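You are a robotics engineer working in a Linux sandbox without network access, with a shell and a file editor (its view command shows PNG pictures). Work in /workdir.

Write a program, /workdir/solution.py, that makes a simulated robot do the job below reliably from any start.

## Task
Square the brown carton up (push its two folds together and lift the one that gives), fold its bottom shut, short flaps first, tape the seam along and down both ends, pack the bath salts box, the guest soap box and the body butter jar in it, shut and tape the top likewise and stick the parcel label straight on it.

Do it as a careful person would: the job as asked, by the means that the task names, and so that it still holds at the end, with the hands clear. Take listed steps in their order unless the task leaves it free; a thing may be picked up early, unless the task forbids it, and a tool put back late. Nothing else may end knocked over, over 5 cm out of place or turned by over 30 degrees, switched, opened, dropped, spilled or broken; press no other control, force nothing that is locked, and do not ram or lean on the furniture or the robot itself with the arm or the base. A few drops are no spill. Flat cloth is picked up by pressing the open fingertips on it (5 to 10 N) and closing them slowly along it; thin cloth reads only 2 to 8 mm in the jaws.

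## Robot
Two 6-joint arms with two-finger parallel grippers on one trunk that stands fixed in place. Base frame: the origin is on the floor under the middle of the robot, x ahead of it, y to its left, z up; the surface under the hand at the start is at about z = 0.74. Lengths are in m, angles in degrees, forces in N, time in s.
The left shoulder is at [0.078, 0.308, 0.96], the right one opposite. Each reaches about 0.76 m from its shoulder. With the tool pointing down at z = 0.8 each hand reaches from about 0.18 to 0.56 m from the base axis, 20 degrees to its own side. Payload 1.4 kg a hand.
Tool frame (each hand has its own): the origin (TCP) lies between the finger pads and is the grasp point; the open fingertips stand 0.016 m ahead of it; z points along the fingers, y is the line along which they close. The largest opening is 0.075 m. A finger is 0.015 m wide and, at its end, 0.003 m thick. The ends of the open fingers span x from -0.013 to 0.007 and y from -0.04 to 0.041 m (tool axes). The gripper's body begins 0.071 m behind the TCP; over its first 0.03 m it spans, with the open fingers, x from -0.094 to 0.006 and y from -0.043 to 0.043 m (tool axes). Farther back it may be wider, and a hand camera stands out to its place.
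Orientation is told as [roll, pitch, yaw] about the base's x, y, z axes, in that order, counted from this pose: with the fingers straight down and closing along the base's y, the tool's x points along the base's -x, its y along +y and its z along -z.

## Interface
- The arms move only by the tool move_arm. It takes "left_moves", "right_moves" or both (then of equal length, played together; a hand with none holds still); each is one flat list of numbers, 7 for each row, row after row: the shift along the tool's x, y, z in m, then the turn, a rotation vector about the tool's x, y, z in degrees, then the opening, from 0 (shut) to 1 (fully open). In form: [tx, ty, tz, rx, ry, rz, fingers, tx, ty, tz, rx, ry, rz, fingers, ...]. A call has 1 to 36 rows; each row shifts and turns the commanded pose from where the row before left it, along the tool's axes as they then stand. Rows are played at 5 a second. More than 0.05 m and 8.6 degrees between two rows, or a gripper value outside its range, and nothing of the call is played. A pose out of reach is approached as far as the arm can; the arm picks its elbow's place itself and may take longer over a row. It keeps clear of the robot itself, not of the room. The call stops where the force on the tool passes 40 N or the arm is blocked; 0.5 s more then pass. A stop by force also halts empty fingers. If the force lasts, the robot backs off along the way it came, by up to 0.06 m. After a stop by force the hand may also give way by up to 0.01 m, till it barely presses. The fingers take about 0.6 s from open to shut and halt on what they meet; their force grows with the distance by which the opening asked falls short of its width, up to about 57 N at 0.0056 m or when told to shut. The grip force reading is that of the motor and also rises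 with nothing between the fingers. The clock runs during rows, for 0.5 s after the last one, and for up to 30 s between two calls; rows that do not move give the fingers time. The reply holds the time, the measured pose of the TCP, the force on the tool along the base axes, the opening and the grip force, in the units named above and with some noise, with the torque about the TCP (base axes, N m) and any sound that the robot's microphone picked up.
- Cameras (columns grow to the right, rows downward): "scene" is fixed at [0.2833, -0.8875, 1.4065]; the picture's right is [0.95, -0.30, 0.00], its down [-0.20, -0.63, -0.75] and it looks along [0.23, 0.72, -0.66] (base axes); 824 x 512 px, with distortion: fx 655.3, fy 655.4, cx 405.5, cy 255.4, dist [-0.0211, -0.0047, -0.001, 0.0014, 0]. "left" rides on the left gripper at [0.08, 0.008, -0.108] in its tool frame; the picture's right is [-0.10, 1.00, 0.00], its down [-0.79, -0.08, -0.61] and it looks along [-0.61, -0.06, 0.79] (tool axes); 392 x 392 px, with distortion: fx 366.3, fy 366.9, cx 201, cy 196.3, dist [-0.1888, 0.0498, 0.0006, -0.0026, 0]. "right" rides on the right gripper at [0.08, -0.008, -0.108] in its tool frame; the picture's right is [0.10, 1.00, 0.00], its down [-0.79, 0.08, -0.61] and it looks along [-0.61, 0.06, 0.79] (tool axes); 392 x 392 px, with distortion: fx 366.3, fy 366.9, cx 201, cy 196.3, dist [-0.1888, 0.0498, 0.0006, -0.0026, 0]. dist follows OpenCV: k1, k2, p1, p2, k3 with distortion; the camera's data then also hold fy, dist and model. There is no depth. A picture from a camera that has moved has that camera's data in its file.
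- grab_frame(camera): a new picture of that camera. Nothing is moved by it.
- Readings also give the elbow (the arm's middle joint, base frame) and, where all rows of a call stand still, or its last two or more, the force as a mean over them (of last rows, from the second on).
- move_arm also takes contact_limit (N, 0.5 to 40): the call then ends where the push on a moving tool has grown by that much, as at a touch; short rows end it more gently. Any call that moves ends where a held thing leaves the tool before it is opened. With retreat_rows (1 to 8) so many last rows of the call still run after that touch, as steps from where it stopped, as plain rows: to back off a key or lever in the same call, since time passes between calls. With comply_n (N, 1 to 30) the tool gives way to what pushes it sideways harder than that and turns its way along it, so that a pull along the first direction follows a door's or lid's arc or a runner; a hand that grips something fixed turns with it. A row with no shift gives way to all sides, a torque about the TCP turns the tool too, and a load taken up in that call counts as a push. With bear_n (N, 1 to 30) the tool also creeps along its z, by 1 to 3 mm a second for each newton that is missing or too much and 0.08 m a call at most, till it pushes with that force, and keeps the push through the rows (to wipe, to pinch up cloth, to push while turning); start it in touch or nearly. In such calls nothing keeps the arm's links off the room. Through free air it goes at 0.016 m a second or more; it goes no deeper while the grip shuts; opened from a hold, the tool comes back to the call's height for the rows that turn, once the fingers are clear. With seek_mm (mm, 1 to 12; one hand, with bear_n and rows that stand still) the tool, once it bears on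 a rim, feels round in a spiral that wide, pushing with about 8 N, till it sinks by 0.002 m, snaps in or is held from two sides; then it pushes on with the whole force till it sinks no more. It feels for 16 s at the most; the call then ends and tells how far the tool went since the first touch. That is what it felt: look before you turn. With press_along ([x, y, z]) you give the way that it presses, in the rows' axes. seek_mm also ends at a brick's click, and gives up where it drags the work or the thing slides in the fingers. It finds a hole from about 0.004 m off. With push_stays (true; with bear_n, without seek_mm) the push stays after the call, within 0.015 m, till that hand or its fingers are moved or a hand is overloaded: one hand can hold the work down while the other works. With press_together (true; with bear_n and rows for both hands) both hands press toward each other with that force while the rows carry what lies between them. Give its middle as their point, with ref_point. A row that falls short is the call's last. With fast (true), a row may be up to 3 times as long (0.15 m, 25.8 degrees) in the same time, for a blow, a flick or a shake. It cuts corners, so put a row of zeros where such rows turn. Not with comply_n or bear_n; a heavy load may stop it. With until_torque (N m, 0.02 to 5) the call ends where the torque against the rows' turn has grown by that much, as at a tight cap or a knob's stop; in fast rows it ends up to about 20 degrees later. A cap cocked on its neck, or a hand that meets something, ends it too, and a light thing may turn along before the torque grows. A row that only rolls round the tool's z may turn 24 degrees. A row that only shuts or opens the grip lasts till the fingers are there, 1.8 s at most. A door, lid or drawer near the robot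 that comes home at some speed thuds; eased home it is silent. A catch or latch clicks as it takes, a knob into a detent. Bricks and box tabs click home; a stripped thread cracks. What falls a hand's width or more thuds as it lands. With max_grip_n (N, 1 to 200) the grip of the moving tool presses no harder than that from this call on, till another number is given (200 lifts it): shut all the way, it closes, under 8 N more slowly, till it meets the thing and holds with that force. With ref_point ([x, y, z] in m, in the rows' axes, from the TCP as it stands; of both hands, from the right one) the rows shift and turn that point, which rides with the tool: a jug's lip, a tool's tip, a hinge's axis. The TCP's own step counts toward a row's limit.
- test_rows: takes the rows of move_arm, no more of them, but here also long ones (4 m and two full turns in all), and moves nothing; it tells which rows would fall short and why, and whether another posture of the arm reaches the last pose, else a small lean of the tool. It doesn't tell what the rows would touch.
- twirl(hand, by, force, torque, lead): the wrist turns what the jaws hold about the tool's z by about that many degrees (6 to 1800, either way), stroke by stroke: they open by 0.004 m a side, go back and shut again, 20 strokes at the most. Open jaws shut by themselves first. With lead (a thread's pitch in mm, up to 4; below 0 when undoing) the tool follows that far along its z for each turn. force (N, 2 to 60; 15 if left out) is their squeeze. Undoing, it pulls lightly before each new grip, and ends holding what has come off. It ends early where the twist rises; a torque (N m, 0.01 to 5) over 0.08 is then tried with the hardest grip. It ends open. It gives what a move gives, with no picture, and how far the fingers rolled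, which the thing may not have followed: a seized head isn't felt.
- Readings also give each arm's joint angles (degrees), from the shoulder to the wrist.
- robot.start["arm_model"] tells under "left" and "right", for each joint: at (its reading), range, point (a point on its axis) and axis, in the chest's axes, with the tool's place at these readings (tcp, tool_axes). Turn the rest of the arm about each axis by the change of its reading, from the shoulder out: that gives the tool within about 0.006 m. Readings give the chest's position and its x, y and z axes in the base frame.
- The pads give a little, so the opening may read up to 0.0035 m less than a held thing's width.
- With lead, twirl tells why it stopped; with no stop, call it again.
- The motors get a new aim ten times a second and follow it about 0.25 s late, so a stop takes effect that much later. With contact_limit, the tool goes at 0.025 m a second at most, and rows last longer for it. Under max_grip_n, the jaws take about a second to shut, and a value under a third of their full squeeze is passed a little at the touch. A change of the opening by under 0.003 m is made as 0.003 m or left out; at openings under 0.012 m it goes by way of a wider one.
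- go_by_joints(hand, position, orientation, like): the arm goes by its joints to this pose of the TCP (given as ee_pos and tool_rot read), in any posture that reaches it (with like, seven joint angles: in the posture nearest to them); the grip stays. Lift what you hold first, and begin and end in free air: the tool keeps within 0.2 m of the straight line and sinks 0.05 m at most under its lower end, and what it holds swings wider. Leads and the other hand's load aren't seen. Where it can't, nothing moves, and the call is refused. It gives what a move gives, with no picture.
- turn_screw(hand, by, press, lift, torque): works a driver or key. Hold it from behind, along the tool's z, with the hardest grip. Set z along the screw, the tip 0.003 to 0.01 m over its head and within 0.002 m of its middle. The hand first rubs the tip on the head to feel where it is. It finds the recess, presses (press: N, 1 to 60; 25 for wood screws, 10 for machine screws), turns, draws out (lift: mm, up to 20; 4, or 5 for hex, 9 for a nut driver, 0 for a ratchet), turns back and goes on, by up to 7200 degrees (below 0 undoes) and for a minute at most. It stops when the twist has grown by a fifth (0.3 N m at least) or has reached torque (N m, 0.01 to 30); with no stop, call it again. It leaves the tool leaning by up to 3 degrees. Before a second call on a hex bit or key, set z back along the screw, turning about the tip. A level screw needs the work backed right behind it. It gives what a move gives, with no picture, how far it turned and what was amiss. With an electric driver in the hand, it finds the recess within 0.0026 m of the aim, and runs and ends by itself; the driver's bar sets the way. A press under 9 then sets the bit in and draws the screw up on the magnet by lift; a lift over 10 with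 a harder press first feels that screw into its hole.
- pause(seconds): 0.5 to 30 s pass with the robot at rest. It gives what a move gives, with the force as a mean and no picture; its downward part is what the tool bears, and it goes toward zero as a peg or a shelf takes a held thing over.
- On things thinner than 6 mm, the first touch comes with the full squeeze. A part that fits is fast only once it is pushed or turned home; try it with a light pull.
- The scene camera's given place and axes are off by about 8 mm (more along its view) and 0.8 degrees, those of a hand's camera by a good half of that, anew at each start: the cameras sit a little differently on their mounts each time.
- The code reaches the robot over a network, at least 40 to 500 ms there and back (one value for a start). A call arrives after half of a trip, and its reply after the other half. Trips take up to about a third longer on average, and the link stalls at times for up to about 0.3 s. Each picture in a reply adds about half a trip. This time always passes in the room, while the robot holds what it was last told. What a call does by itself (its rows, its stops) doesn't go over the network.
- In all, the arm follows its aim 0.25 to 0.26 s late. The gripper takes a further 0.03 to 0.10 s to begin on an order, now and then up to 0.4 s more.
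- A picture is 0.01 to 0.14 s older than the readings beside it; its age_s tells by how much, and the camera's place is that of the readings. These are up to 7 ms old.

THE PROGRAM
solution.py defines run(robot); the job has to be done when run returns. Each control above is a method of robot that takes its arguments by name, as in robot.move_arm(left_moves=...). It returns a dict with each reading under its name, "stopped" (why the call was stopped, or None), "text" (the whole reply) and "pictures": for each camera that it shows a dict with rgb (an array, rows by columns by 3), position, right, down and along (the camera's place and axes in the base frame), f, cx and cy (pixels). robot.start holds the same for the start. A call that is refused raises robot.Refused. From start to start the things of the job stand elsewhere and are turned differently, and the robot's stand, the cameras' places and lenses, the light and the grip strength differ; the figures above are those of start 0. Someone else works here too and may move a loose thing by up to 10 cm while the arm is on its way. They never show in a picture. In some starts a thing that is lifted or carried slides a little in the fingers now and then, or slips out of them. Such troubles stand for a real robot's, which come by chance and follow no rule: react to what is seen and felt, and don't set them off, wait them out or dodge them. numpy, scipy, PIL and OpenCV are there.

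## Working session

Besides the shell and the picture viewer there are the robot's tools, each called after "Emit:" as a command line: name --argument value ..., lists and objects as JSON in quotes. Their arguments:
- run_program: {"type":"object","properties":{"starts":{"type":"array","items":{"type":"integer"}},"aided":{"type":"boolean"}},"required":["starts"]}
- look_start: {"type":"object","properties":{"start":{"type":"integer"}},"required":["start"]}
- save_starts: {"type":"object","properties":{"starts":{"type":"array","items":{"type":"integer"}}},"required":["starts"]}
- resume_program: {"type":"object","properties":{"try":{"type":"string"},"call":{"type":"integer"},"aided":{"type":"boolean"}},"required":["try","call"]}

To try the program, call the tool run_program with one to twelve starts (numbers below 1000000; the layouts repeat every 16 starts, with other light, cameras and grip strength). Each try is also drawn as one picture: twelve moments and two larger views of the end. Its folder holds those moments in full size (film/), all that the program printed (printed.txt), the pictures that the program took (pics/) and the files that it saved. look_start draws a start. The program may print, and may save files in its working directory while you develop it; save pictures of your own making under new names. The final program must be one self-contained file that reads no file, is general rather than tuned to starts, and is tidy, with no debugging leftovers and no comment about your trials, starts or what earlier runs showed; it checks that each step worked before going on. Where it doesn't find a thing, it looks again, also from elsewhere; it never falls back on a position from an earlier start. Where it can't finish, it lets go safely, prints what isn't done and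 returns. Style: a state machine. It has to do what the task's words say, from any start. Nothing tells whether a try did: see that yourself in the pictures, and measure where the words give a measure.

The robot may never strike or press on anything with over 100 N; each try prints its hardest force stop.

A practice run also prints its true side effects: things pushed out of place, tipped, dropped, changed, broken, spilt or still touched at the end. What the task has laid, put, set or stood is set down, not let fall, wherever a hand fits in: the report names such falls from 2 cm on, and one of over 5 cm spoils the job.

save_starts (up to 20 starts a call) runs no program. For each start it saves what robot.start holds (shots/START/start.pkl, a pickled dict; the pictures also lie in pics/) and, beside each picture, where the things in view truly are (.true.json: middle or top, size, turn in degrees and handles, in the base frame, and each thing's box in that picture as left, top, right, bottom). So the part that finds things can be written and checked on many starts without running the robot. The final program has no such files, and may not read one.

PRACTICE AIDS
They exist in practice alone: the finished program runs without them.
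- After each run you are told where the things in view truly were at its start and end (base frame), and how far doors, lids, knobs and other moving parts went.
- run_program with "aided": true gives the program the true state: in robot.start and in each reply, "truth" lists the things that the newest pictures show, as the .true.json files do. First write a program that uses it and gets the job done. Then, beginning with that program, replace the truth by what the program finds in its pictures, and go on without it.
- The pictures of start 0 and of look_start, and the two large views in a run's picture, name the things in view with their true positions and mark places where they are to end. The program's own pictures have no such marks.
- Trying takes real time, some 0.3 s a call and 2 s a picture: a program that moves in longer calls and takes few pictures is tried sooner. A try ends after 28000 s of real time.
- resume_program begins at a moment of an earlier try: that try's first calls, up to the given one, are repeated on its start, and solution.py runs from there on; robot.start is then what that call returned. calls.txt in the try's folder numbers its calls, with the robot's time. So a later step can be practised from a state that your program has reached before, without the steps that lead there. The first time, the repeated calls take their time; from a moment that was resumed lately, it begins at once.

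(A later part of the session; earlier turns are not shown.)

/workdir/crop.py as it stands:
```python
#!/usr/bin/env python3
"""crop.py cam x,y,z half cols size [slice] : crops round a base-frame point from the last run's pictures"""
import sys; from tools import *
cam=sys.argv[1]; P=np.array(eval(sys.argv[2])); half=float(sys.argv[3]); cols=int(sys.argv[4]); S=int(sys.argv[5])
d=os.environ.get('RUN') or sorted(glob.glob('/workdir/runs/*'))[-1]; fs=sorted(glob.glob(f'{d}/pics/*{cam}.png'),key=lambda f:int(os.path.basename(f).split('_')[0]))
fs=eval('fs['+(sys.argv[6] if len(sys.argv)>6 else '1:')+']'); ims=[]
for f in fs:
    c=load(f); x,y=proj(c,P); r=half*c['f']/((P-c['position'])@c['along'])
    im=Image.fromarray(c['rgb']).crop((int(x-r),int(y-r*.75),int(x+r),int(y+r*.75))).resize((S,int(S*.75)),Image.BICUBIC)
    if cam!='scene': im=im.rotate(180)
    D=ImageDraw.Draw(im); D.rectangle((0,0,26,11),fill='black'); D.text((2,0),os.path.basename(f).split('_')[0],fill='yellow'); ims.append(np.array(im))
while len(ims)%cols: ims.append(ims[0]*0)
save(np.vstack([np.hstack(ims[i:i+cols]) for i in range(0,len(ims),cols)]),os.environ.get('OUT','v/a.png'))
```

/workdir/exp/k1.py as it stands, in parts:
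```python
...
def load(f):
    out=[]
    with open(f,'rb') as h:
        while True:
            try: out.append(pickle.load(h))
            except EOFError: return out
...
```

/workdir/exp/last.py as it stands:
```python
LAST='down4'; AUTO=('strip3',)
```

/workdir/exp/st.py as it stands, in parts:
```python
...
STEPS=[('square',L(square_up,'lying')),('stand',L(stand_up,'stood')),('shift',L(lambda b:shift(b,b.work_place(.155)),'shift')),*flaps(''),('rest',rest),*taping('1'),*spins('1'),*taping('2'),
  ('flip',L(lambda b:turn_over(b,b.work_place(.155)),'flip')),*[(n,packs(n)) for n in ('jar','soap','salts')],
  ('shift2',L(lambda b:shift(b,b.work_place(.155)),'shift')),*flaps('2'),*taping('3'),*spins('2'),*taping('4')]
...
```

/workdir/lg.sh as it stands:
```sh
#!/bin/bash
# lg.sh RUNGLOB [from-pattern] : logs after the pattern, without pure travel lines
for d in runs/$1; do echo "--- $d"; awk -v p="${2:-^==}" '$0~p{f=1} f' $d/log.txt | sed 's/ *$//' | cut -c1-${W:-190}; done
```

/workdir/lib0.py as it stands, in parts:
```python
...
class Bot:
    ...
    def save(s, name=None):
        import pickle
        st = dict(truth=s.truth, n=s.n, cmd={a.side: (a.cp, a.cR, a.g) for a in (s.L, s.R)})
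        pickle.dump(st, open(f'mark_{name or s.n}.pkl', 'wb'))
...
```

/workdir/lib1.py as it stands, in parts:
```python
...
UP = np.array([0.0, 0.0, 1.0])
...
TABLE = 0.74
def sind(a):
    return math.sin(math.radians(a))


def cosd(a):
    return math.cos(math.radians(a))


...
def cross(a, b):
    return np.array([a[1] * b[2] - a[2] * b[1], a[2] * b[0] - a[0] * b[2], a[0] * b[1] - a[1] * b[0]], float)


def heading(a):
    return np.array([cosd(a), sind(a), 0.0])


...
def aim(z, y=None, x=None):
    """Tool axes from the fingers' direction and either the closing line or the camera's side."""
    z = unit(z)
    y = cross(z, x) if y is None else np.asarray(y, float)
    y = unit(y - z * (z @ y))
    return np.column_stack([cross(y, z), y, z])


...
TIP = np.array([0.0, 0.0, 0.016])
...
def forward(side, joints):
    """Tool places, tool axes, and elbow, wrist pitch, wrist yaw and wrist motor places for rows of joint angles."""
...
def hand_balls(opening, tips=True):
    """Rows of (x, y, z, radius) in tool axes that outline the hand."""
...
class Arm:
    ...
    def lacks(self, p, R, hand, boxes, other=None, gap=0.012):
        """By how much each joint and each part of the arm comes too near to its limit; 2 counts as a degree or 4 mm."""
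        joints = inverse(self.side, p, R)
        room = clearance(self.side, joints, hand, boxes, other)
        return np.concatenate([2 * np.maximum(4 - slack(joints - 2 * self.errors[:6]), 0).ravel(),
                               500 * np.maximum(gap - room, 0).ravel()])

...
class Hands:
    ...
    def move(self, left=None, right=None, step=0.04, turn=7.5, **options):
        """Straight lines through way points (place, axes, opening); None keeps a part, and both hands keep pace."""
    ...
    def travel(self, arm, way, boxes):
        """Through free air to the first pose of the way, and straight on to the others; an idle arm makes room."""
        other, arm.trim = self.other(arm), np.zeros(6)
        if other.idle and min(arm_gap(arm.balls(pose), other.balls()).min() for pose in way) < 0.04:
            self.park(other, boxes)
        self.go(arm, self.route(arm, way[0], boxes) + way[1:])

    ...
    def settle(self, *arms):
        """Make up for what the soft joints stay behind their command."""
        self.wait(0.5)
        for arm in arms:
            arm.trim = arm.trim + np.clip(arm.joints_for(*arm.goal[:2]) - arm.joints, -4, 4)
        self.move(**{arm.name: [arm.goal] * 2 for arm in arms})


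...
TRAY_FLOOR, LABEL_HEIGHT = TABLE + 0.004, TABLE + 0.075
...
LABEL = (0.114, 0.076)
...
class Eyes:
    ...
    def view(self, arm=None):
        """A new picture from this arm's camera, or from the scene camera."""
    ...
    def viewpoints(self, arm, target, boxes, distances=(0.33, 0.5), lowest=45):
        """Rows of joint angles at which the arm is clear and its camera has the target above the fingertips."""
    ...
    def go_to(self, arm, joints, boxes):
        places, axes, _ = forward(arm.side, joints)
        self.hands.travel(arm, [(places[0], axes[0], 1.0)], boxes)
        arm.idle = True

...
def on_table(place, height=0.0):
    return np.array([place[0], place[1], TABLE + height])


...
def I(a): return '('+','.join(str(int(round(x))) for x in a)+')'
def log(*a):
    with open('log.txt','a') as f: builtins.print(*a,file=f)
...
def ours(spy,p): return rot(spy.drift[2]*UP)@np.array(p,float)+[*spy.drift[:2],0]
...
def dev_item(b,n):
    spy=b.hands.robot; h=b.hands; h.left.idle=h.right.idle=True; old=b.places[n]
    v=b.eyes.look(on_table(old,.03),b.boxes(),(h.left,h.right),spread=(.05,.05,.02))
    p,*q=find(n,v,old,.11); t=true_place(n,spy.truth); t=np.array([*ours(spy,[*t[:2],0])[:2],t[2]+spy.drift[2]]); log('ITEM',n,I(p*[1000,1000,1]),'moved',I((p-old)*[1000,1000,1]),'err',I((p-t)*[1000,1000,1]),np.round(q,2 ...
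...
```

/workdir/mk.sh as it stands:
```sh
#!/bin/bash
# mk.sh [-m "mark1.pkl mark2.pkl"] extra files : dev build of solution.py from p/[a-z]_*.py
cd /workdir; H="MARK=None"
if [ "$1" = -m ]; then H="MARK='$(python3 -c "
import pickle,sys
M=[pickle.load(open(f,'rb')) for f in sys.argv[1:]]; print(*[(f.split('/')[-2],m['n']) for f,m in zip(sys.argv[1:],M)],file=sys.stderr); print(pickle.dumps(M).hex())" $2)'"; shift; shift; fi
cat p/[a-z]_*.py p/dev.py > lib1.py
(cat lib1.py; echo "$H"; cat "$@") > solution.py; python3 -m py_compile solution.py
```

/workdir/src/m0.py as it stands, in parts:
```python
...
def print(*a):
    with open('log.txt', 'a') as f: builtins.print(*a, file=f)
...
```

```bash
cd /workdir; ./lg.sh "097*" | sed 's/ t-\?[0-9]* z[0-9]*//'
```

```text
--- runs/097_start5
== shift2
#692 L(455,-5,809)e(-5,2,3)f(-10,3,2)w0 up(442,-147,-95,90)(0,1,0,-1)
#693 R(433,-288,811)e(-3,1,5)f(1,0,2)w0 up(442,-147,-95,90)(0,1,0,-1)
#695 L(460,-7,806)e(0,0,0)f(-10,4,2)w0 R(435,-288,806)e(-1,0,0)f(-8,3,2)w0 up(442,-147,-95,90)(0,1,0,-1)
#696 L(458,-23,806)e(-1,4,-4)f(4,2,2)w0 R(437,-270,805)e(-1,-3,-6)f(1,-2,-2)w0 up(442,-147,-95,90)(0,1,0,-1)
gap -0.0013355465908001726
#697 L(458,-23,804)e(-2,4,-6)f(10,-2,-3)w0 R(451,-271,806)e(4,-5,-5)f(-8,0,2)w0 up(442,-147,-95,90)(0,1,0,-1)
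#698 L(459,-23,803)e(-3,3,-7)f(9,-1,-3)w0 R(460,-271,806)e(4,-5,-5)f(-8,0,1)w0 up(442,-147,-94,90)(0,1,0,-1)
#699 L(461,-22,804)e(-3,3,-7)f(4,1,-3)w0 R(469,-270,806)e(4,-5,-5)f(-10,1,1)w0 up(444,-146,-94,90)(0,1,0,-1)
#700 L(465,-5,802)e(1,-1,-5)f(10,-3,-3)w0 R(466,-285,804)e(2,2,-2)f(8,-3,-1)w0 up(444,-146,-94,90)(0,1,0,-1)
#701 L(469,29,910)e(5,-2,-6)f(2,0,-3)w0 R(467,-325,911)e(3,-2,-6)f(1,0,-2)w0 up(444,-146,-94,90)(0,1,0,-1)
#703 R(369,-126,1063)e(-3,1,2)f(4,-1,2)w75 up(444,-146,-94,90)(0,1,0,-1)
#704 L(400,-7,995)e(1,2,-6)f(10,-2,1)w75 up(444,-146,-94,90)(0,1,0,-1)
LOOK shift up(444,-146,-94,90)(0,1,0,-1)
MARK shift2 708
== short2
#709 L(438,-19,906)e(-8,4,-3)f(5,-4,0)w45 up(444,-146,-94,90)(0,1,0,-1)
#710 R(424,-269,913)e(-6,-2,4)f(0,0,3)w45 up(444,-146,-94,90)(0,1,0,-1)
#712 L(445,-22,908)e(-1,0,-1)f(1,0,-2)w45 R(430,-267,909)e(0,0,-1)f(0,1,1)w45 up(444,-146,-94,90)(0,1,0,-1)
#713 L(452,-112,836)e(8,-8,9)f(-8,6,3)w45 R(440,-184,828)e(2,3,2)f(-5,-3,4)w45 up(444,-146,-94,90)(0,110,0,100)
#715 L(452,-79,946)e(9,-4,0)f(1,-2,-2)w45 R(444,-213,942)e(10,3,-3)f(0,2,-2)w45 up(444,-146,-94,90)(0,62,0,56)
#717 R(352,-155,1146)e(3,-2,-1)f(0,-1,-2)w75 up(444,-146,-94,90)(0,62,0,56)
#718 L(380,-35,1009)e(-2,3,-1)f(2,0,2)w75 up(444,-146,-94,90)(0,62,0,56)
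LOOK short up(444,-146,-94,90)(0,62,0,56)
MARK short2 722
== far2
lean 20
#723 L(432,-45,944)e(-4,0,1)f(-3,3,1)w0 up(444,-146,-94,90)(0,62,0,56)
#724 L(428,-80,843)e(-5,0,4)f(0,1,3)w0 up(444,-146,-94,90)(0,62,0,91)
#726 L(437,-83,842)e(4,-3,3)f(-3,2,4)w0 up(444,-146,-94,90)(0,62,0,92)
#727 R(522,-220,946)e(-3,0,1)f(-8,-2,-2)w75 up(444,-146,-94,90)(0,62,0,92)
#729 R(526,-219,947)e(1,1,1)f(2,1,1)w75 up(444,-146,-94,90)(0,62,0,92)
#730 R(535,-220,855)e(-4,0,3)f(-2,2,5)w75 up(444,-146,-94,90)(0,92,0,92)
#731 R(536,-219,849)e(6,1,11)f(-6,-2,16)w3 up(454,-148,-93,91)(0,83,19,92)
#732 R(535,-218,847)e(2,2,7)f(-6,-2,11)w3 up(456,-147,-93,91)(0,87,49,92)
#733 L(452,-4,954)e(8,-1,-8)f(1,-1,-3)w0 up(457,-147,-93,91)(0,87,49,89)
slant 0
#734 L(516,0,896)e(4,2,4)f(0,0,3)w38 up(457,-147,-93,91)(0,87,50,89)
#735 L(503,-2,884)e(4,2,4)f(0,0,3)w38 up(457,-147,-93,91)(0,87,50,89)
#737 L(498,-4,879)e(-1,0,-1)f(0,0,3)w38 up(457,-147,-93,91)(0,87,50,89)
#738 L(490,-54,880)e(-6,-1,0)f(-4,2,3)w38 up(457,-147,-93,91)(0,87,50,89)
#739 L(495,-55,887)e(0,-1,6)f(2,-1,4)w3 up(457,-147,-93,91)(0,88,51,89)
#740 L(495,-55,885)e(3,-3,19)f(-2,1,9)w3 up(457,-147,-93,91)(0,88,51,89)
#741 R(467,-213,928)e(9,2,5)f(-1,-1,-3)w45 up(456,-147,-94,92)(0,86,52,89)
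#742 L(488,-54,875)e(1,-2,17)f(0,-1,8)w2 up(456,-147,-94,92)(0,87,60,89)
#743 L(483,-54,866)e(0,-2,17)f(-2,1,8)w3 up(456,-147,-94,92)(0,88,68,89)
#744 L(480,-54,856)e(-1,-2,15)f(0,0,7)w3 up(456,-147,-94,92)(0,89,77,89)
#745 L(478,-53,846)e(-2,-1,15)f(-4,3,10)w2 up(456,-147,-94,91)(0,89,84,90)
#747 L(496,-56,888)e(-2,-2,4)f(1,1,0)w2 up(457,-147,-94,91)(0,86,51,89)
#748 L(501,-5,881)e(0,-1,-3)f(4,-2,-6)w30 up(457,-147,-94,91)(0,85,44,88)
#750 R(432,-206,1050)e(5,3,1)f(1,-2,-3)w75 up(457,-147,-94,91)(0,85,44,88)
#751 L(432,-22,1020)e(-1,0,3)f(-7,2,0)w75 up(457,-147,-94,91)(0,85,44,88)
#752 L(415,-39,1007)e(0,-1,3)f(-7,2,-1)w75 up(457,-147,-94,91)(0,85,44,88)
LOOK far up(457,-147,-94,91)(0,85,44,88)
MARK far2 756
== near2
slant 10
#757 L(352,19,894)e(-2,1,-3)f(4,-1,-3)w60 up(457,-147,-94,91)(0,85,44,88)
#758 L(379,1,905)e(0,2,-4)f(6,-1,-2)w60 up(457,-147,-94,91)(0,85,44,88)
#760 L(379,-2,910)e(0,0,0)f(6,-1,-2)w60 up(457,-147,-94,91)(0,85,44,88)
#761 L(370,-50,904)e(-5,0,3)f(-5,2,3)w60 up(457,-147,-94,91)(0,85,44,88)
#762 L(375,-52,906)e(0,-1,4)f(-2,0,1)w3 up(454,-145,-94,92)(-2,85,44,88)
#763 L(375,-51,904)e(3,-4,15)f(-2,1,2)w2 up(454,-145,-94,92)(-2,85,44,88)
#764 L(386,-52,903)e(2,-4,13)f(-5,3,6)w2 up(455,-145,-94,92)(8,85,44,88)
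#765 L(399,-53,900)e(2,-3,13)f(-6,4,5)w2 up(458,-148,-94,91)(16,85,44,88)
#766 L(409,-54,895)e(3,-4,12)f(-5,3,7)w2 up(459,-148,-94,91)(27,86,44,88)
#767 L(419,-55,889)e(3,-3,12)f(-3,1,7)w2 up(460,-149,-94,91)(38,87,44,88)
#768 L(427,-56,880)e(3,-2,11)f(-3,2,8)w2 up(460,-149,-94,91)(48,88,44,88)
#769 L(433,-56,870)e(3,-2,9)f(-3,3,7)w2 up(460,-148,-93,91)(59,88,44,88)
#770 L(437,-56,859)e(4,-2,8)f(-1,2,6)w2 up(460,-148,-93,91)(70,89,44,88)
#771 L(438,-56,846)e(5,-2,5)f(-1,1,6)w2 up(459,-147,-92,90)(83,89,44,89)
#773 L(422,-55,886)e(4,-1,3)f(7,-2,0)w2 up(458,-147,-93,90)(44,88,44,88)
#774 L(429,-6,889)e(2,-2,0)f(0,-1,-4)w30 up(458,-147,-93,90)(44,88,44,88)
#776 R(401,-217,1108)e(6,5,0)f(0,-2,-3)w75 up(458,-147,-93,90)(44,88,44,88)
#777 L(435,-20,1002)e(1,0,-1)f(-8,0,0)w75 up(458,-147,-93,90)(44,88,44,88)
LOOK near up(458,-147,-93,90)(44,88,44,88)
MARK near2 781
== armed3
#782 R(422,-439,996)e(-2,2,-2)f(-1,-1,2)w75 up(458,-147,-93,90)(44,88,44,88)
GUN (363,-617,21) moved (-1,3,0) err (3,0,0) [0.86 1.  ]
#785 R(438,-467,853)e(0,-1,1)f(-1,0,2)w53 up(458,-147,-93,90)(44,88,44,88)
#786 R(404,-598,801)e(-2,2,0)f(-1,0,2)w53 up(458,-147,-93,90)(44,88,44,88)
#788 R(406,-600,801)e(0,0,0)f(-2,4,2)w53 up(458,-147,-93,90)(44,88,44,88)
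#789 R(405,-599,752)e(-1,1,1)f(1,0,3)w53 up(458,-147,-93,90)(44,88,44,88)
#790 R(406,-601,752)e(0,0,1)f(-4,5,4)w22 up(458,-147,-93,90)(44,88,44,88)
gunwidth 0.0218
#791 R(410,-603,811)e(4,-3,-1)f(1,0,-8)w22 up(458,-147,-93,90)(44,88,44,88)
#792 R(460,-482,963)e(1,0,1)f(3,-5,-6)w22 up(458,-147,-93,90)(44,88,44,88)
#794 R(460,-483,962)e(0,-1,0)f(1,0,-8)w22 up(458,-147,-93,90)(44,88,44,88)
#795 L(425,-90,1025)e(-1,0,-3)f(-8,3,1)w75 up(458,-147,-93,90)(44,88,44,88)
ARMED (191,0,0) true(194,-3,-1) lean 40 pitch 1 age 0
MARK armed3 798
== strip3
#800 L(453,-64,917)e(-9,3,-1)f(3,-1,1)w75 up(458,-147,-93,90)(44,88,44,88)
#803 L(461,-66,917)e(-1,1,-1)f(-4,3,-2)w75 up(458,-147,-93,90)(44,88,44,88)
#805 L(463,-66,842)e(16,-25,26)f(-4,3,18)w74 up(458,-147,-93,90)(90,90,88,90)
fork -0.0007676903870201812
#807 R(458,-449,890)e(-3,4,1)f(2,-4,-6)w22 up(458,-147,-93,90)(90,90,88,90)
#810 R(461,-453,891)e(0,0,2)f(-3,3,-1)w22 up(458,-147,-93,90)(90,90,88,90)
#812 R(460,-434,888)e(8,-18,1)f(1,-9,-5)w22 up(458,-147,-93,90)(90,90,88,90) heard: rip
   roller (129,-6,-57) true(135,-6,-59) lean 46 pitch 0 age 0 aside 0.004
#814 R(465,-432,913)e(8,-16,1)f(0,-5,-8)w22 up(458,-147,-93,90)(90,90,88,90) heard: snap, rip
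   roller (129,-1,-34) true(136,-2,-38) lean 45 pitch 0 age 0 aside 0.004
#816 R(467,-430,951)e(9,-16,4)f(0,-5,-9)w22 up(458,-147,-93,90)(90,90,88,90) heard: rip
   roller (129,2,0) true(135,-1,-2) lean 44 pitch 1 age 0 aside 0.003
#818 R(462,-397,984)e(4,-1,5)f(0,0,-8)w22 up(458,-147,-93,90)(90,90,88,90) heard: rip
   roller (98,-11,33) true(102,-14,30) lean 44 pitch -2 age 0 aside 0.010
#820 R(474,-372,992)e(6,-2,6)f(2,-1,-7)w22 up(458,-147,-93,90)(90,90,88,90)
   roller (92,4,17) true(97,1,15) lean 34 pitch -1 age 0 aside 0.008
#822 R(472,-344,1003)e(11,2,18)f(2,-1,-2)w22 up(458,-147,-93,90)(90,90,88,90)
   roller (79,1,15) true(82,1,15) lean 28 pitch -0 age 0 aside 0.007
#824 R(474,-288,1011)e(16,4,27)f(1,-2,0)w22 up(458,-147,-93,90)(90,90,88,90) heard: rip, rip
   roller (35,1,13) true(37,-1,16) lean 24 pitch -0 age 0 aside 0.006
#826 R(475,-238,1016)e(16,5,30)f(-5,-2,-1)w22 up(458,-147,-93,90)(90,90,89,90) heard: rip
   roller (-7,0,13) true(-6,-2,15) lean 21 pitch -0 age 0 aside 0.006
#828 R(477,-205,1016)e(17,5,31)f(-5,-3,0)w22 up(458,-147,-93,90)(90,90,89,90) heard: rip
   roller (-40,1,13) true(-38,-1,15) lean 21 pitch -0 age 0 aside 0.006
#830 R(480,-248,1004)e(3,-6,3)f(-1,0,0)w22 up(458,-147,-93,90)(90,90,89,90) heard: rip
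#832 R(480,-274,970)e(4,-5,0)f(0,1,0)w22 up(458,-147,-93,90)(90,90,89,90)
#834 R(483,-264,1076)e(7,-2,12)f(1,-1,-8)w22 up(458,-147,-93,90)(90,90,89,90) heard: snap
#836 L(476,-18,928)e(10,-1,-4)f(1,-1,-2)w75 up(458,-147,-93,90)(90,90,89,90)
MARK strip3 836
== down3
#837 R(414,-603,821)e(7,0,9)f(-1,2,-3)w22 up(458,-147,-93,90)(90,90,89,90)
#839 R(407,-602,811)e(1,0,0)f(-1,0,-2)w22 up(458,-147,-93,90)(90,90,89,90)
#840 R(404,-600,754)e(-2,3,1)f(-1,0,0)w22 up(458,-147,-93,90)(90,90,89,90)
#841 R(405,-605,831)e(-2,-2,-10)f(0,-1,-2)w53 up(458,-147,-93,90)(90,90,89,90)
#843 R(308,-269,1004)e(1,-1,-5)f(1,-3,-1)w75 up(458,-147,-93,90)(90,90,89,90)
#844 L(403,-31,990)e(1,1,-3)f(-10,4,-2)w75 up(458,-147,-93,90)(90,90,89,90)
LOOK taped up(458,-147,-93,90)(90,90,89,90)
MARK down3 848
== spinA2
#849 R(563,-243,823)e(-3,2,4)f(0,0,3)w0 up(458,-147,-93,90)(90,90,89,90)
#850 L(349,-45,812)e(-7,5,-5)f(0,-1,3)w0 up(458,-147,-93,90)(90,90,89,90)
#852 L(356,-48,817)e(0,2,-1)f(0,-1,2)w0 R(565,-244,818)e(-1,0,-1)f(-11,0,0)w0 up(458,-147,-93,90)(90,90,89,90)
#853 L(580,-125,820)e(9,3,2)f(-10,8,0)w0 R(342,-262,817)e(-3,-4,-1)f(4,-2,-2)w0 up(462,-194,-13,91)(88,90,90,90)
#854 L(587,-100,892)e(9,-1,3)f(-8,5,-1)w0 R(344,-292,885)e(7,-4,-3)f(0,1,-2)w0 up(462,-194,-13,91)(88,90,90,90)
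#856 R(373,-152,1079)e(3,-2,0)f(-2,-1,-3)w75 up(462,-194,-13,91)(88,90,90,90)
#857 L(409,-61,988)e(1,1,-6)f(10,-4,1)w75 up(462,-194,-13,91)(88,90,90,90)
LOOK spun up(462,-194,-13,91)(88,90,90,90)
MARK spinA2 861
== spinB2
#862 R(591,-279,824)e(-2,4,4)f(-11,0,-1)w0 up(462,-194,-13,91)(88,90,90,90)
#863 L(330,-100,815)e(-6,6,-3)f(0,0,3)w0 up(462,-194,-13,91)(88,90,90,90)
#865 L(336,-105,817)e(-1,1,-1)f(-3,4,2)w0 R(593,-282,820)e(-1,1,0)f(-11,0,-1)w0 up(462,-194,-13,91)(88,90,90,90)
#866 L(523,-63,820)e(7,3,2)f(-8,5,1)w0 R(396,-325,815)e(-5,-5,-3)f(4,-4,-2)w0 up(455,-195,-89,91)(88,90,90,90)
#867 L(523,-37,888)e(8,-1,-1)f(1,-1,-3)w0 R(406,-354,883)e(4,-3,-5)f(1,0,-3)w0 up(455,-195,-89,91)(88,90,90,90)
#869 R(391,-143,1049)e(4,-1,0)f(0,-1,-2)w75 up(455,-195,-89,91)(88,90,90,90)
#870 L(415,-50,1011)e(1,0,-3)f(-8,2,-1)w75 up(455,-195,-89,91)(88,90,90,90)
LOOK spun up(455,-195,-89,91)(88,90,90,90)
MARK spinB2 874
== armed4
#875 R(432,-473,1007)e(-4,2,1)f(-2,1,0)w75 up(455,-195,-89,91)(88,90,90,90)
GUN (363,-614,21) moved (-1,6,0) err (4,1,0) [0.9 1. ]
#878 R(402,-594,802)e(-4,3,1)f(0,0,2)w53 up(455,-195,-89,91)(88,90,90,90)
#880 R(405,-598,802)e(0,-1,0)f(0,0,4)w53 up(455,-195,-89,91)(88,90,90,90)
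#881 R(405,-597,754)e(-1,-1,3)f(-1,1,3)w53 up(455,-195,-89,91)(88,90,90,90)
#882 R(406,-600,752)e(0,-2,1)f(-4,6,4)w22 up(455,-195,-89,91)(88,90,90,90)
gunwidth 0.0218
#883 R(411,-601,811)e(5,-4,0)f(0,-1,-8)w22 up(455,-195,-89,91)(88,90,90,90)
#884 R(479,-529,962)e(0,0,-1)f(2,-4,-5)w22 up(455,-195,-89,91)(88,90,90,90)
#886 R(479,-529,964)e(0,0,1)f(-2,2,-6)w22 up(455,-195,-89,91)(88,90,90,90)
#887 L(413,-124,1089)e(-3,-1,-6)f(1,-1,-3)w75 up(455,-195,-89,91)(88,90,90,90)
ARMED (190,0,1) true(195,-3,-3) lean 40 pitch 1 age 0
MARK armed4 890
== strip4
#891 L(444,-110,911)e(-9,5,-7)f(9,-6,0)w75 up(455,-195,-89,91)(88,90,90,90)
#893 L(452,-114,918)e(-1,1,0)f(9,-6,1)w75 up(455,-195,-89,91)(88,90,90,90)
#894 L(443,-102,842)e(8,-16,30)f(-4,7,24)w75 up(455,-195,-89,91)(88,90,90,90)
fork -0.0008296204738513779
#895 R(477,-496,891)e(-2,4,1)f(3,-5,-7)w22 up(455,-195,-89,91)(88,90,90,90)
#897 R(479,-501,891)e(1,0,1)f(1,-1,-4)w22 up(455,-195,-89,91)(88,90,90,90)
#898 R(476,-481,889)e(8,-19,0)f(1,-8,-7)w22 up(455,-195,-89,91)(88,90,90,90) heard: rip
   roller (130,-4,-57) true(136,-5,-61) lean 46 pitch 1 age 0 aside 0.003
#899 R(480,-480,913)e(8,-18,0)f(0,-5,-9)w22 up(455,-195,-89,91)(88,90,90,90) heard: snap, rip
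   roller (130,-1,-34) true(136,-4,-39) lean 45 pitch 0 age 0 aside 0.003
#900 R(481,-476,950)e(8,-17,2)f(0,-5,-8)w22 up(455,-195,-89,91)(88,90,90,90) heard: rip
   roller (129,1,-2) true(136,1,-6) lean 44 pitch 2 age 0 aside 0.002
#901 R(475,-443,985)e(3,-2,5)f(4,-2,-5)w22 up(455,-195,-89,91)(88,90,90,90) heard: rip
   roller (96,-11,35) true(99,-14,34) lean 45 pitch -1 age 0 aside 0.010
#902 R(485,-418,994)e(4,-2,6)f(4,-4,-5)w22 up(455,-195,-89,91)(88,90,90,90)
   roller (91,3,19) true(94,1,18) lean 35 pitch -0 age 0 aside 0.008
#903 R(482,-394,1005)e(8,-2,16)f(6,-4,1)w22 up(455,-195,-89,91)(88,90,90,90) heard: rip
   roller (84,4,15) true(87,3,16) lean 28 pitch 1 age 0 aside 0.005
#904 R(480,-339,1013)e(14,-2,24)f(5,-3,2)w22 up(455,-195,-89,91)(88,90,90,90) heard: rip
   roller (41,3,14) true(46,2,14) lean 22 pitch 1 age 0 aside 0.003
#905 R(477,-286,1015)e(16,1,26)f(4,-2,1)w22 up(455,-195,-89,91)(88,90,90,90) heard: rip, rip
   roller (-7,0,13) true(-5,-2,15) lean 21 pitch -0 age 0 aside 0.003
#906 R(475,-251,1015)e(16,3,28)f(-3,-2,-1)w22 up(455,-195,-89,91)(89,90,90,90) heard: rip
   roller (-42,-3,13) true(-41,-4,15) lean 21 pitch -0 age 0 aside 0.005
#907 R(482,-296,1003)e(2,-8,2)f(0,0,-1)w22 up(455,-195,-89,91)(89,90,90,90)
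#908 R(483,-321,971)e(3,-5,1)f(-1,0,-1)w22 up(455,-195,-89,91)(89,90,90,90)
#909 R(487,-312,1074)e(7,-3,9)f(0,0,-8)w22 up(455,-195,-89,91)(89,90,90,90) heard: snap
#910 L(450,-54,935)e(7,-1,2)f(0,-1,-3)w75 up(455,-195,-89,91)(89,90,90,90)
MARK strip4 910
== down4
#911 R(412,-603,819)e(5,0,8)f(-3,5,-3)w22 up(455,-195,-89,91)(89,90,90,90)
#913 R(406,-602,811)e(0,1,0)f(1,0,-2)w22 up(455,-195,-89,91)(89,90,90,90)
#914 R(406,-601,754)e(0,2,1)f(-4,4,1)w22 up(455,-195,-89,91)(89,90,90,90)
#915 R(405,-605,834)e(-1,-2,-7)f(0,0,-3)w53 up(455,-195,-89,91)(89,90,90,90)
#917 R(378,-142,1094)e(3,1,2)f(0,0,-2)w75 up(455,-195,-89,91)(89,90,90,90)
#918 L(385,-50,1004)e(-2,1,-5)f(7,-3,1)w75 up(455,-195,-89,91)(89,90,90,90)
LOOK taped up(455,-195,-89,91)(89,90,90,90)
MARK down4 922
```

```bash
cd /workdir; grep -h "snap" runs/09[23]*/log.txt | cut -c1-150; ls runs/097_start5/pics | tail -30 | tr '\n' ' '; python3 crop.py scene "(0.455,-0.2,0.81)" 0.18 2 560 "-4:"; cp v/a.png v/b.png; python3 crop.py right "(0.455,-0.2,0.84)" 0.18 2 560 "-4:"
```

```text
#340 R(527,-275,1155)e(2,-1,7)f(0,0,-10)w22 legs(501,-126,-81,91)(90,90,90,90) t90 z876 heard: rip, snap
#345 R(513,-275,1158)e(5,-1,9)f(-1,-1,-9)w22 legs(484,-160,-90,90)(90,90,90,90) t90 z876 heard: snap
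#421 R(496,-313,1158)e(1,-1,9)f(-2,1,-8)w22 legs(473,-198,-92,89)(90,90,90,90) t-90 z876 heard: snap
913_scene.json 913_scene.png 914_right.json 914_right.png 915_left.json 915_left.png 926_scene.json 926_scene.png 927_right.json 927_right.png 928_left.json 928_left.png 939_scene.json 939_scene.png 940_right.json 940_right.png 941_left.json 941_left.png 944_right.json 944_right.png 956_scene.json 956_scene.png 957_left.json 957_left.png 987_scene.json 987_scene.png 988_right.json 988_right.png 989_left.json 989_left.png 
```

View /workdir/v/b.png

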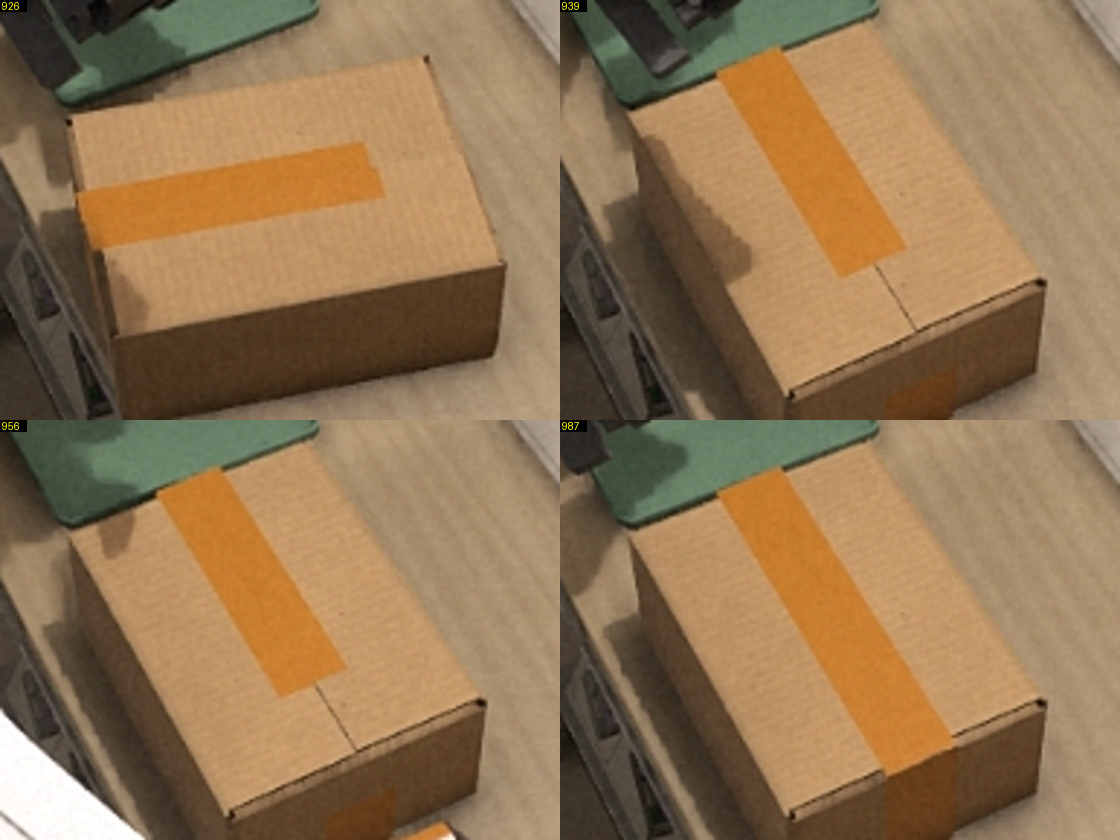

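```bash
cd /workdir; python3 - <<'E'
import pickle,json,glob
for k in (5,):
    for f in glob.glob(f'shots/{k}/pics/*scene*.true.json'):
        for t in json.load(open(f)) if isinstance(json.load(open(f)),list) else json.load(open(f)).get('things',[]):
            if 'label' in t['name'] or 'leaflet' in t['name']: print(t)
E
RUN=runs/096_start5 python3 crop.py right "(0.68,0.07,0.8)" 0.1 3 340 "-6:"; cp v/a.png v/b.png; RUN=runs/072_start5 python3 crop.py right "(0.8,-0.24,0.87)" 0.25 4 260 "1:13"; python3 - <<'E'
from PIL import Image
a=Image.open('/workdir/v/a.png'); b=Image.open('/workdir/v/b.png'); c=Image.new('RGB',(max(a.width,b.width),a.height+b.height)); c.paste(a,(0,0)); c.paste(b,(0,a.height)); c.save('/workdir/v/c.png')
E
ls v | head -50
```

```text
{'name': 'parcel label', 'centre': [0.684, 0.07, 0.815], 'size': [0.076, 0.114, 0.0], 'yaw': -90.0, 'tilt': 0, 'foot_top_z': [0.814, 0.816], 'box': [392, 121, 454, 159]}
a.png
b.png
board.png
c.png
c0.png
c1.png
c2.png
c3.png
c4.png
c5.png
c6.png
c7.png
m0.png
m1.png
```

View /workdir/v/c.png

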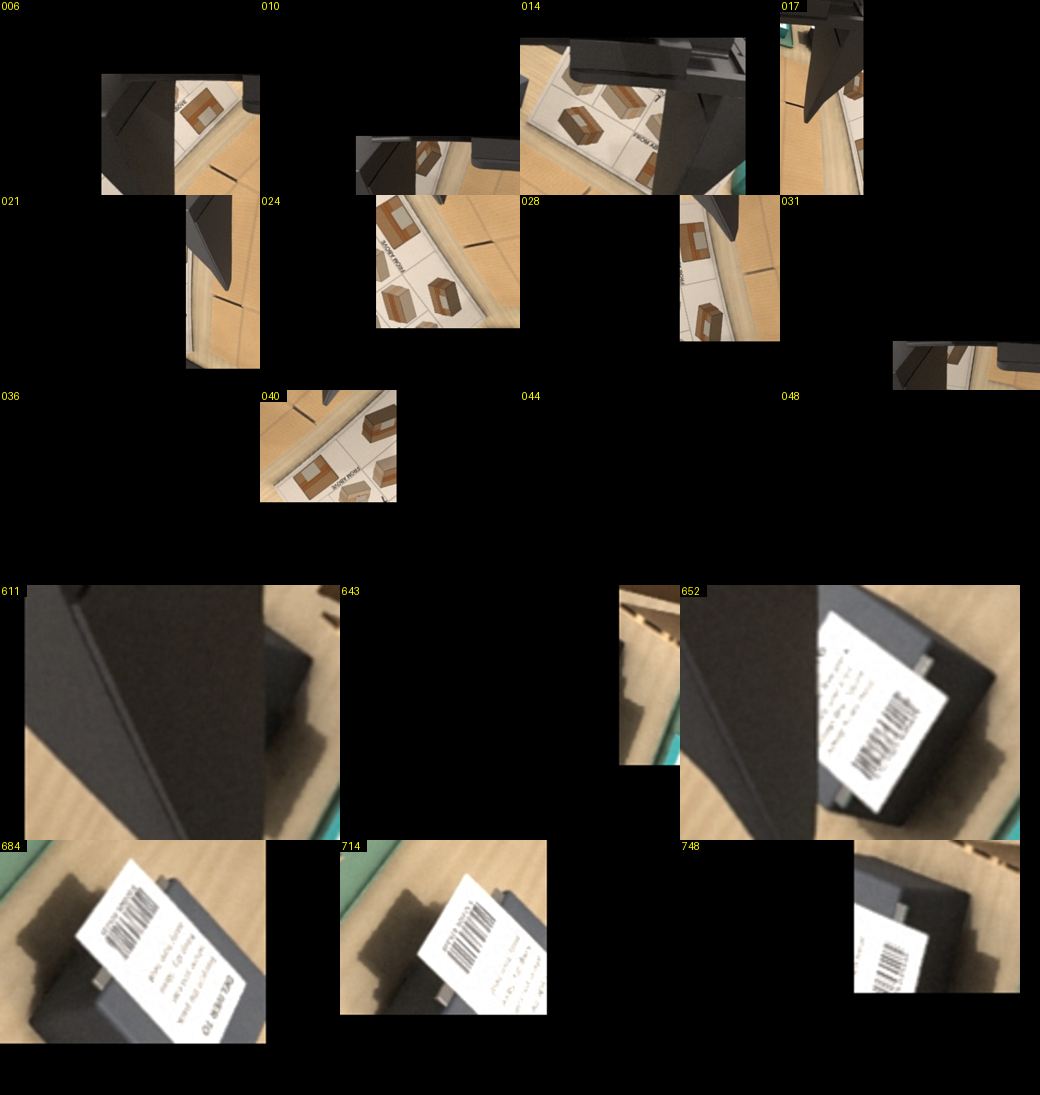

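View /workdir/v/board.png

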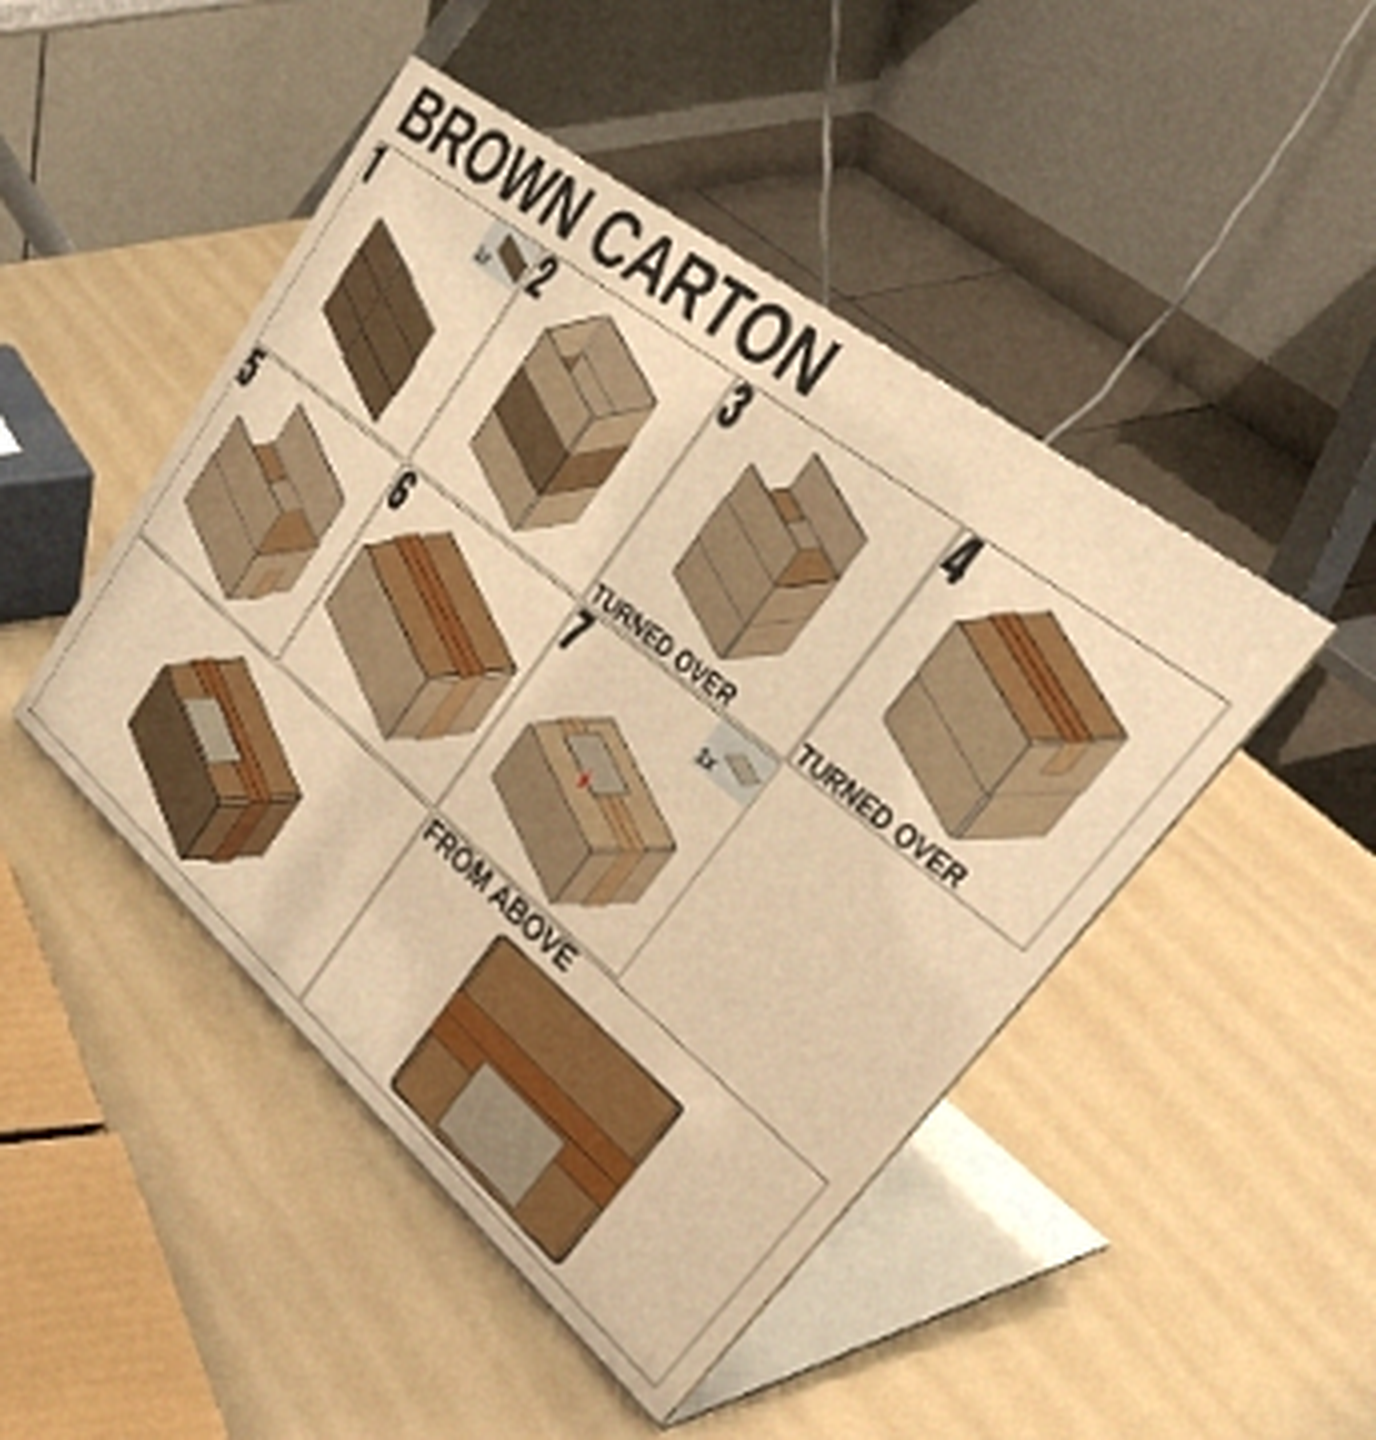

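```bash
cd /workdir; cat > p/l_label.py <<'E'
# ---------------------------------------------------------------- the label

BITE = 0.016


def pinching_label(edge, ahead, pitch, side, opening=0.0):
    """The left hand's pose with its fingers above and below the label's edge, the camera to this side."""
    R = aim(cosd(pitch) * ahead - sind(pitch) * UP, x=side * cross(UP, ahead))
    return edge + BITE * ahead - R @ TIP, R, opening


def take_label(bench):
    hands, left, place = bench.hands, bench.hands.left, bench.places['label']
    ahead, boxes = heading(place[2]), bench.boxes('label')
    edge = on_table(place, LABEL_HEIGHT - TABLE) - LABEL[0] / 2 * ahead

    def approach(pitch, side):
        return [pinching_label(edge - back * ahead, ahead, pitch, side, 0.45) for back in (0.06, 0.035, 0)]

    pitch, side = min(((pitch, side) for pitch in range(0, 46, 5) for side in (1, -1)), key=lambda way: 0.05 * way[0] + sum(
        left.lacks(p, R, hand_balls(0.45, False), boxes).sum() for p, R, _ in approach(*way)))
    log('pitch', pitch, side)
    way = approach(pitch, side)
    hands.travel(left, way[:2], bench.boxes())
    hands.settle(left)
    hands.move(way[2], step=0.01)
    hands.settle(left)
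    hands.move((None, None, 0.0), max_grip_n=200)
    return edge, ahead, pitch, side
E
cat > exp/lab.py <<'E'
def lt(b):
    t=b.hands.robot.truth['parcel label']; log('   label',I(ours(b.hands.robot,t['centre'])*1000),t['yaw'],t['tilt'],t['size'],t.get('foot_top_z'),b.hands.robot.n-t['n'])
def peel(b):
    h=b.hands; dev_item(b,'label'); edge,ahead,pitch,side=take_label(b)
    h.left.idle=False
    b.eyes.go_to(h.right,min(b.eyes.viewpoints(h.right,edge,b.boxes(),distances=(.3,.4),lowest=20),key=lambda j:forward(-1,j)[0][0][2]+.5*abs(forward(-1,j)[0][0][0]-.55)),b.boxes())
    for back,up in((0,0),(0,.01),(.005,.025),(.015,.045),(.03,.07),(.05,.1),(.08,.12)):
        h.move(pinching_label(edge-back*ahead+up*UP,ahead,pitch,side),step=.008); b.eyes.view(h.right); b.eyes.view(h.left); lt(b)
STEPS+=[('peel',peel)]
E
echo "LAST='peel'; AUTO=('peel',)" > exp/last.py; ./mk.sh -m "runs/097_start5/mark_down4.pkl" exp/st.py exp/lab.py exp/last.py
```

```text
('097_start5', 922)
```

Emit:
resume_program --try "097_start5" --call 922 --aided true

```text
start 5: the program ran to its end; ended at 1339 s after 55 calls; force stops 0; side effects: pc label is still touched; picture: runs/098_start5/film.png
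truly, at the start (base frame, m): brown carton middle [0.511, -0.173, 0.742], turned -94.0 degrees; bath salts box middle [0.54, 0.1, 0.763], turned -90.0 degrees; brown carton inside top [0.466, -0.17, 0.828], turned -94.0 degrees; guest soap box middle [0.445, 0.142, 0.759], turned -90.0 degrees; body butter jar middle [0.445, 0.045, 0.764], turned -90.0 degrees; parcel label middle [0.684, 0.07, 0.815], turned -90.0 degrees; brown carton left bottom flap middle [0.424, -0.132, 0.749], turned to 0.0 degrees (shut 90.0, open 0.0); brown carton front bottom flap middle [0.417, -0.166, 0.742], turned to 0.0 degrees (shut 90.0, open 0.0); brown carton back bottom flap middle [0.406, -0.336, 0.752], turned to 0.0 degrees (shut 90.0, open 0.0); brown carton left wall middle [0.513, -0.138, 0.749], turned to 2.0 degrees (shut 90.0, open 0.0); brown carton right bottom flap middle [0.408, -0.371, 0.745], turned to -0.0 degrees (shut 90.0, open 0.0); brown carton back wall middle [0.5, -0.342, 0.752], turned to 178.0 degrees (shut 90.0, open 0.0); brown carton right wall middle [0.497, -0.377, 0.745], turned to 2.0 degrees (shut 90.0, open 0.0); brown carton left top flap middle [0.603, -0.144, 0.749], turned to 0.0 degrees (shut 90.0, open 0.0); brown carton front top flap middle [0.605, -0.179, 0.742], turned to 0.0 degrees (shut 90.0, open 0.0); toiletries tray middle [0.49, 0.1, 0.745], turned -90.0 degrees
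truly, at the end (base frame, m): brown carton middle [0.539, -0.203, 0.792], turned -90.0 degrees; parcel label middle [0.601, 0.069, 0.913], turned -91.0 degrees; brown carton left top flap middle [0.453, -0.125, 0.839], turned to 90.0 degrees (shut 90.0, open 0.0); brown carton front top flap middle [0.496, -0.203, 0.843], turned to 90.3 degrees (shut 90.0, open 0.0); brown carton left wall middle [0.452, -0.082, 0.792], turned to 89.0 degrees (shut 90.0, open 0.0); toiletries tray middle [0.49, 0.1, 0.745], turned -90.0 degrees; brown carton back top flap middle [0.409, -0.205, 0.844], turned to 88.6 degrees (shut 90.0, open 0.0); label feeder middle [0.71, 0.07, 0.777], turned -90.0 degrees; brown carton right top flap middle [0.452, -0.283, 0.839], turned to 90.0 degrees (shut 90.0, open 0.0); brown carton back wall middle [0.366, -0.205, 0.792], turned to 91.0 degrees (shut 90.0, open 0.0); brown carton right wall middle [0.452, -0.326, 0.792], turned to 89.0 degrees (shut 90.0, open 0.0); carton leaflet middle [0.82, -0.24, 0.873], turned -90.0 degrees
truly, parts that move: brown carton left bottom flap turns from 90 (shut) to 0 (open) degrees: 0 at the start, 0 to 89.9 on the way, 89.7 at the end; brown carton front bottom flap turns from 90 (shut) to 0 (open) degrees: 0 at the start, 0 to 90.2 on the way, 90 at the end; brown carton back bottom flap turns from 90 (shut) to 0 (open) degrees: 0 at the start, 0 to 90.1 on the way, 90 at the end; brown carton left wall turns from 90 (shut) to 0 (open) degrees: 2 at the start, 2 to 89.9 on the way, 89 at the end; brown carton right bottom flap turns from 90 (shut) to 0 (open) degrees: -0 at the start, -0 to 89.9 on the way, 89.7 at the end; brown carton back wall turns from 90 (shut) to 0 (open) degrees: 178 at the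 start, 90.1 to 178 on the way, 91 at the end; brown carton right wall turns from 90 (shut) to 0 (open) degrees: 2 at the start, 2 to 89.9 on the way, 89 at the end; brown carton left top flap turns from 90 (shut) to 0 (open) degrees: 0 at the start, 0 to 110.6 on the way, 90 at the end
```

```bash
cd /workdir; ./lg.sh "098*" | sed 's/ up(.*z[0-9]*//'; python3 crop.py right "(0.64,0.07,0.86)" 0.13 4 280 "-7:"; cp v/a.png v/b.png;  python3 crop.py scene "(0.64,0.07,0.86)" 0.13 4 280 "-9:-1"; python3 - <<'E'
from PIL import Image
a=Image.open('/workdir/v/a.png'); b=Image.open('/workdir/v/b.png'); c=Image.new('RGB',(max(a.width,b.width),a.height+b.height)); c.paste(a,(0,0)); c.paste(b,(0,a.height)); c.save('/workdir/v/c.png')
E
```

```text
--- runs/098_start5
== peel
#925 L(521,87,1006)e(-3,-1,0)f(0,0,-1)w75
#927 R(455,35,1022)e(-4,-2,1)f(0,0,3)w75
ITEM label (682,83,1) moved (1,1,0) err (1,0,0) [0.77 0.96]
pitch 5 1
#933 L(545,436,968)e(-5,1,1)f(-6,0,0)w34
#935 L(603,84,821)e(-3,2,5)f(-2,3,3)w34
#938 L(605,82,815)e(0,0,0)f(-5,3,4)w34
#940 L(641,82,816)e(1,0,1)f(-4,2,5)w34
#943 L(641,83,813)e(1,1,-2)f(0,0,2)w34
#945 L(641,83,812)e(0,1,-3)f(0,1,0)w0
#947 R(567,-54,940)e(-4,1,0)f(-1,0,3)w75
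#949 R(574,-77,919)e(-2,1,1)f(0,1,3)w75
#951 L(641,83,812)e(0,1,-3)f(-2,0,-1)w0
   label (681,83,817) -90.0 0 [0.076, 0.114, 0.0] [0.815, 0.819] 0
#955 L(641,82,820)e(1,0,-5)f(5,-3,-6)w0
   label (681,83,821) -90.0 11 [0.076, 0.114, 0.0] [0.815, 0.826] 0
#959 L(636,83,834)e(1,0,-6)f(4,-2,-6)w0
   label (676,85,827) -90.0 16 [0.076, 0.114, 0.0] [0.815, 0.84] 0
#963 L(627,80,856)e(2,-2,-4)f(4,-3,-6)w0
   label (664,83,844) -91.0 22 [0.076, 0.114, 0.0] [0.826, 0.861] 0
#967 L(613,80,882)e(2,-1,-3)f(4,-4,-4)w0
   label (649,83,869) -91.0 22 [0.076, 0.114, 0.0] [0.852, 0.887] 0
#971 L(594,79,911)e(3,-2,-4)f(4,-4,-5)w0
   label (629,81,898) -91.0 22 [0.076, 0.114, 0.0] [0.88, 0.915] 0
#975 L(562,79,927)e(2,-2,-8)f(5,-3,-4)w0
   label (598,80,913) -91.0 22 [0.076, 0.114, 0.0] [0.895, 0.932] 0
MARK peel 977
```

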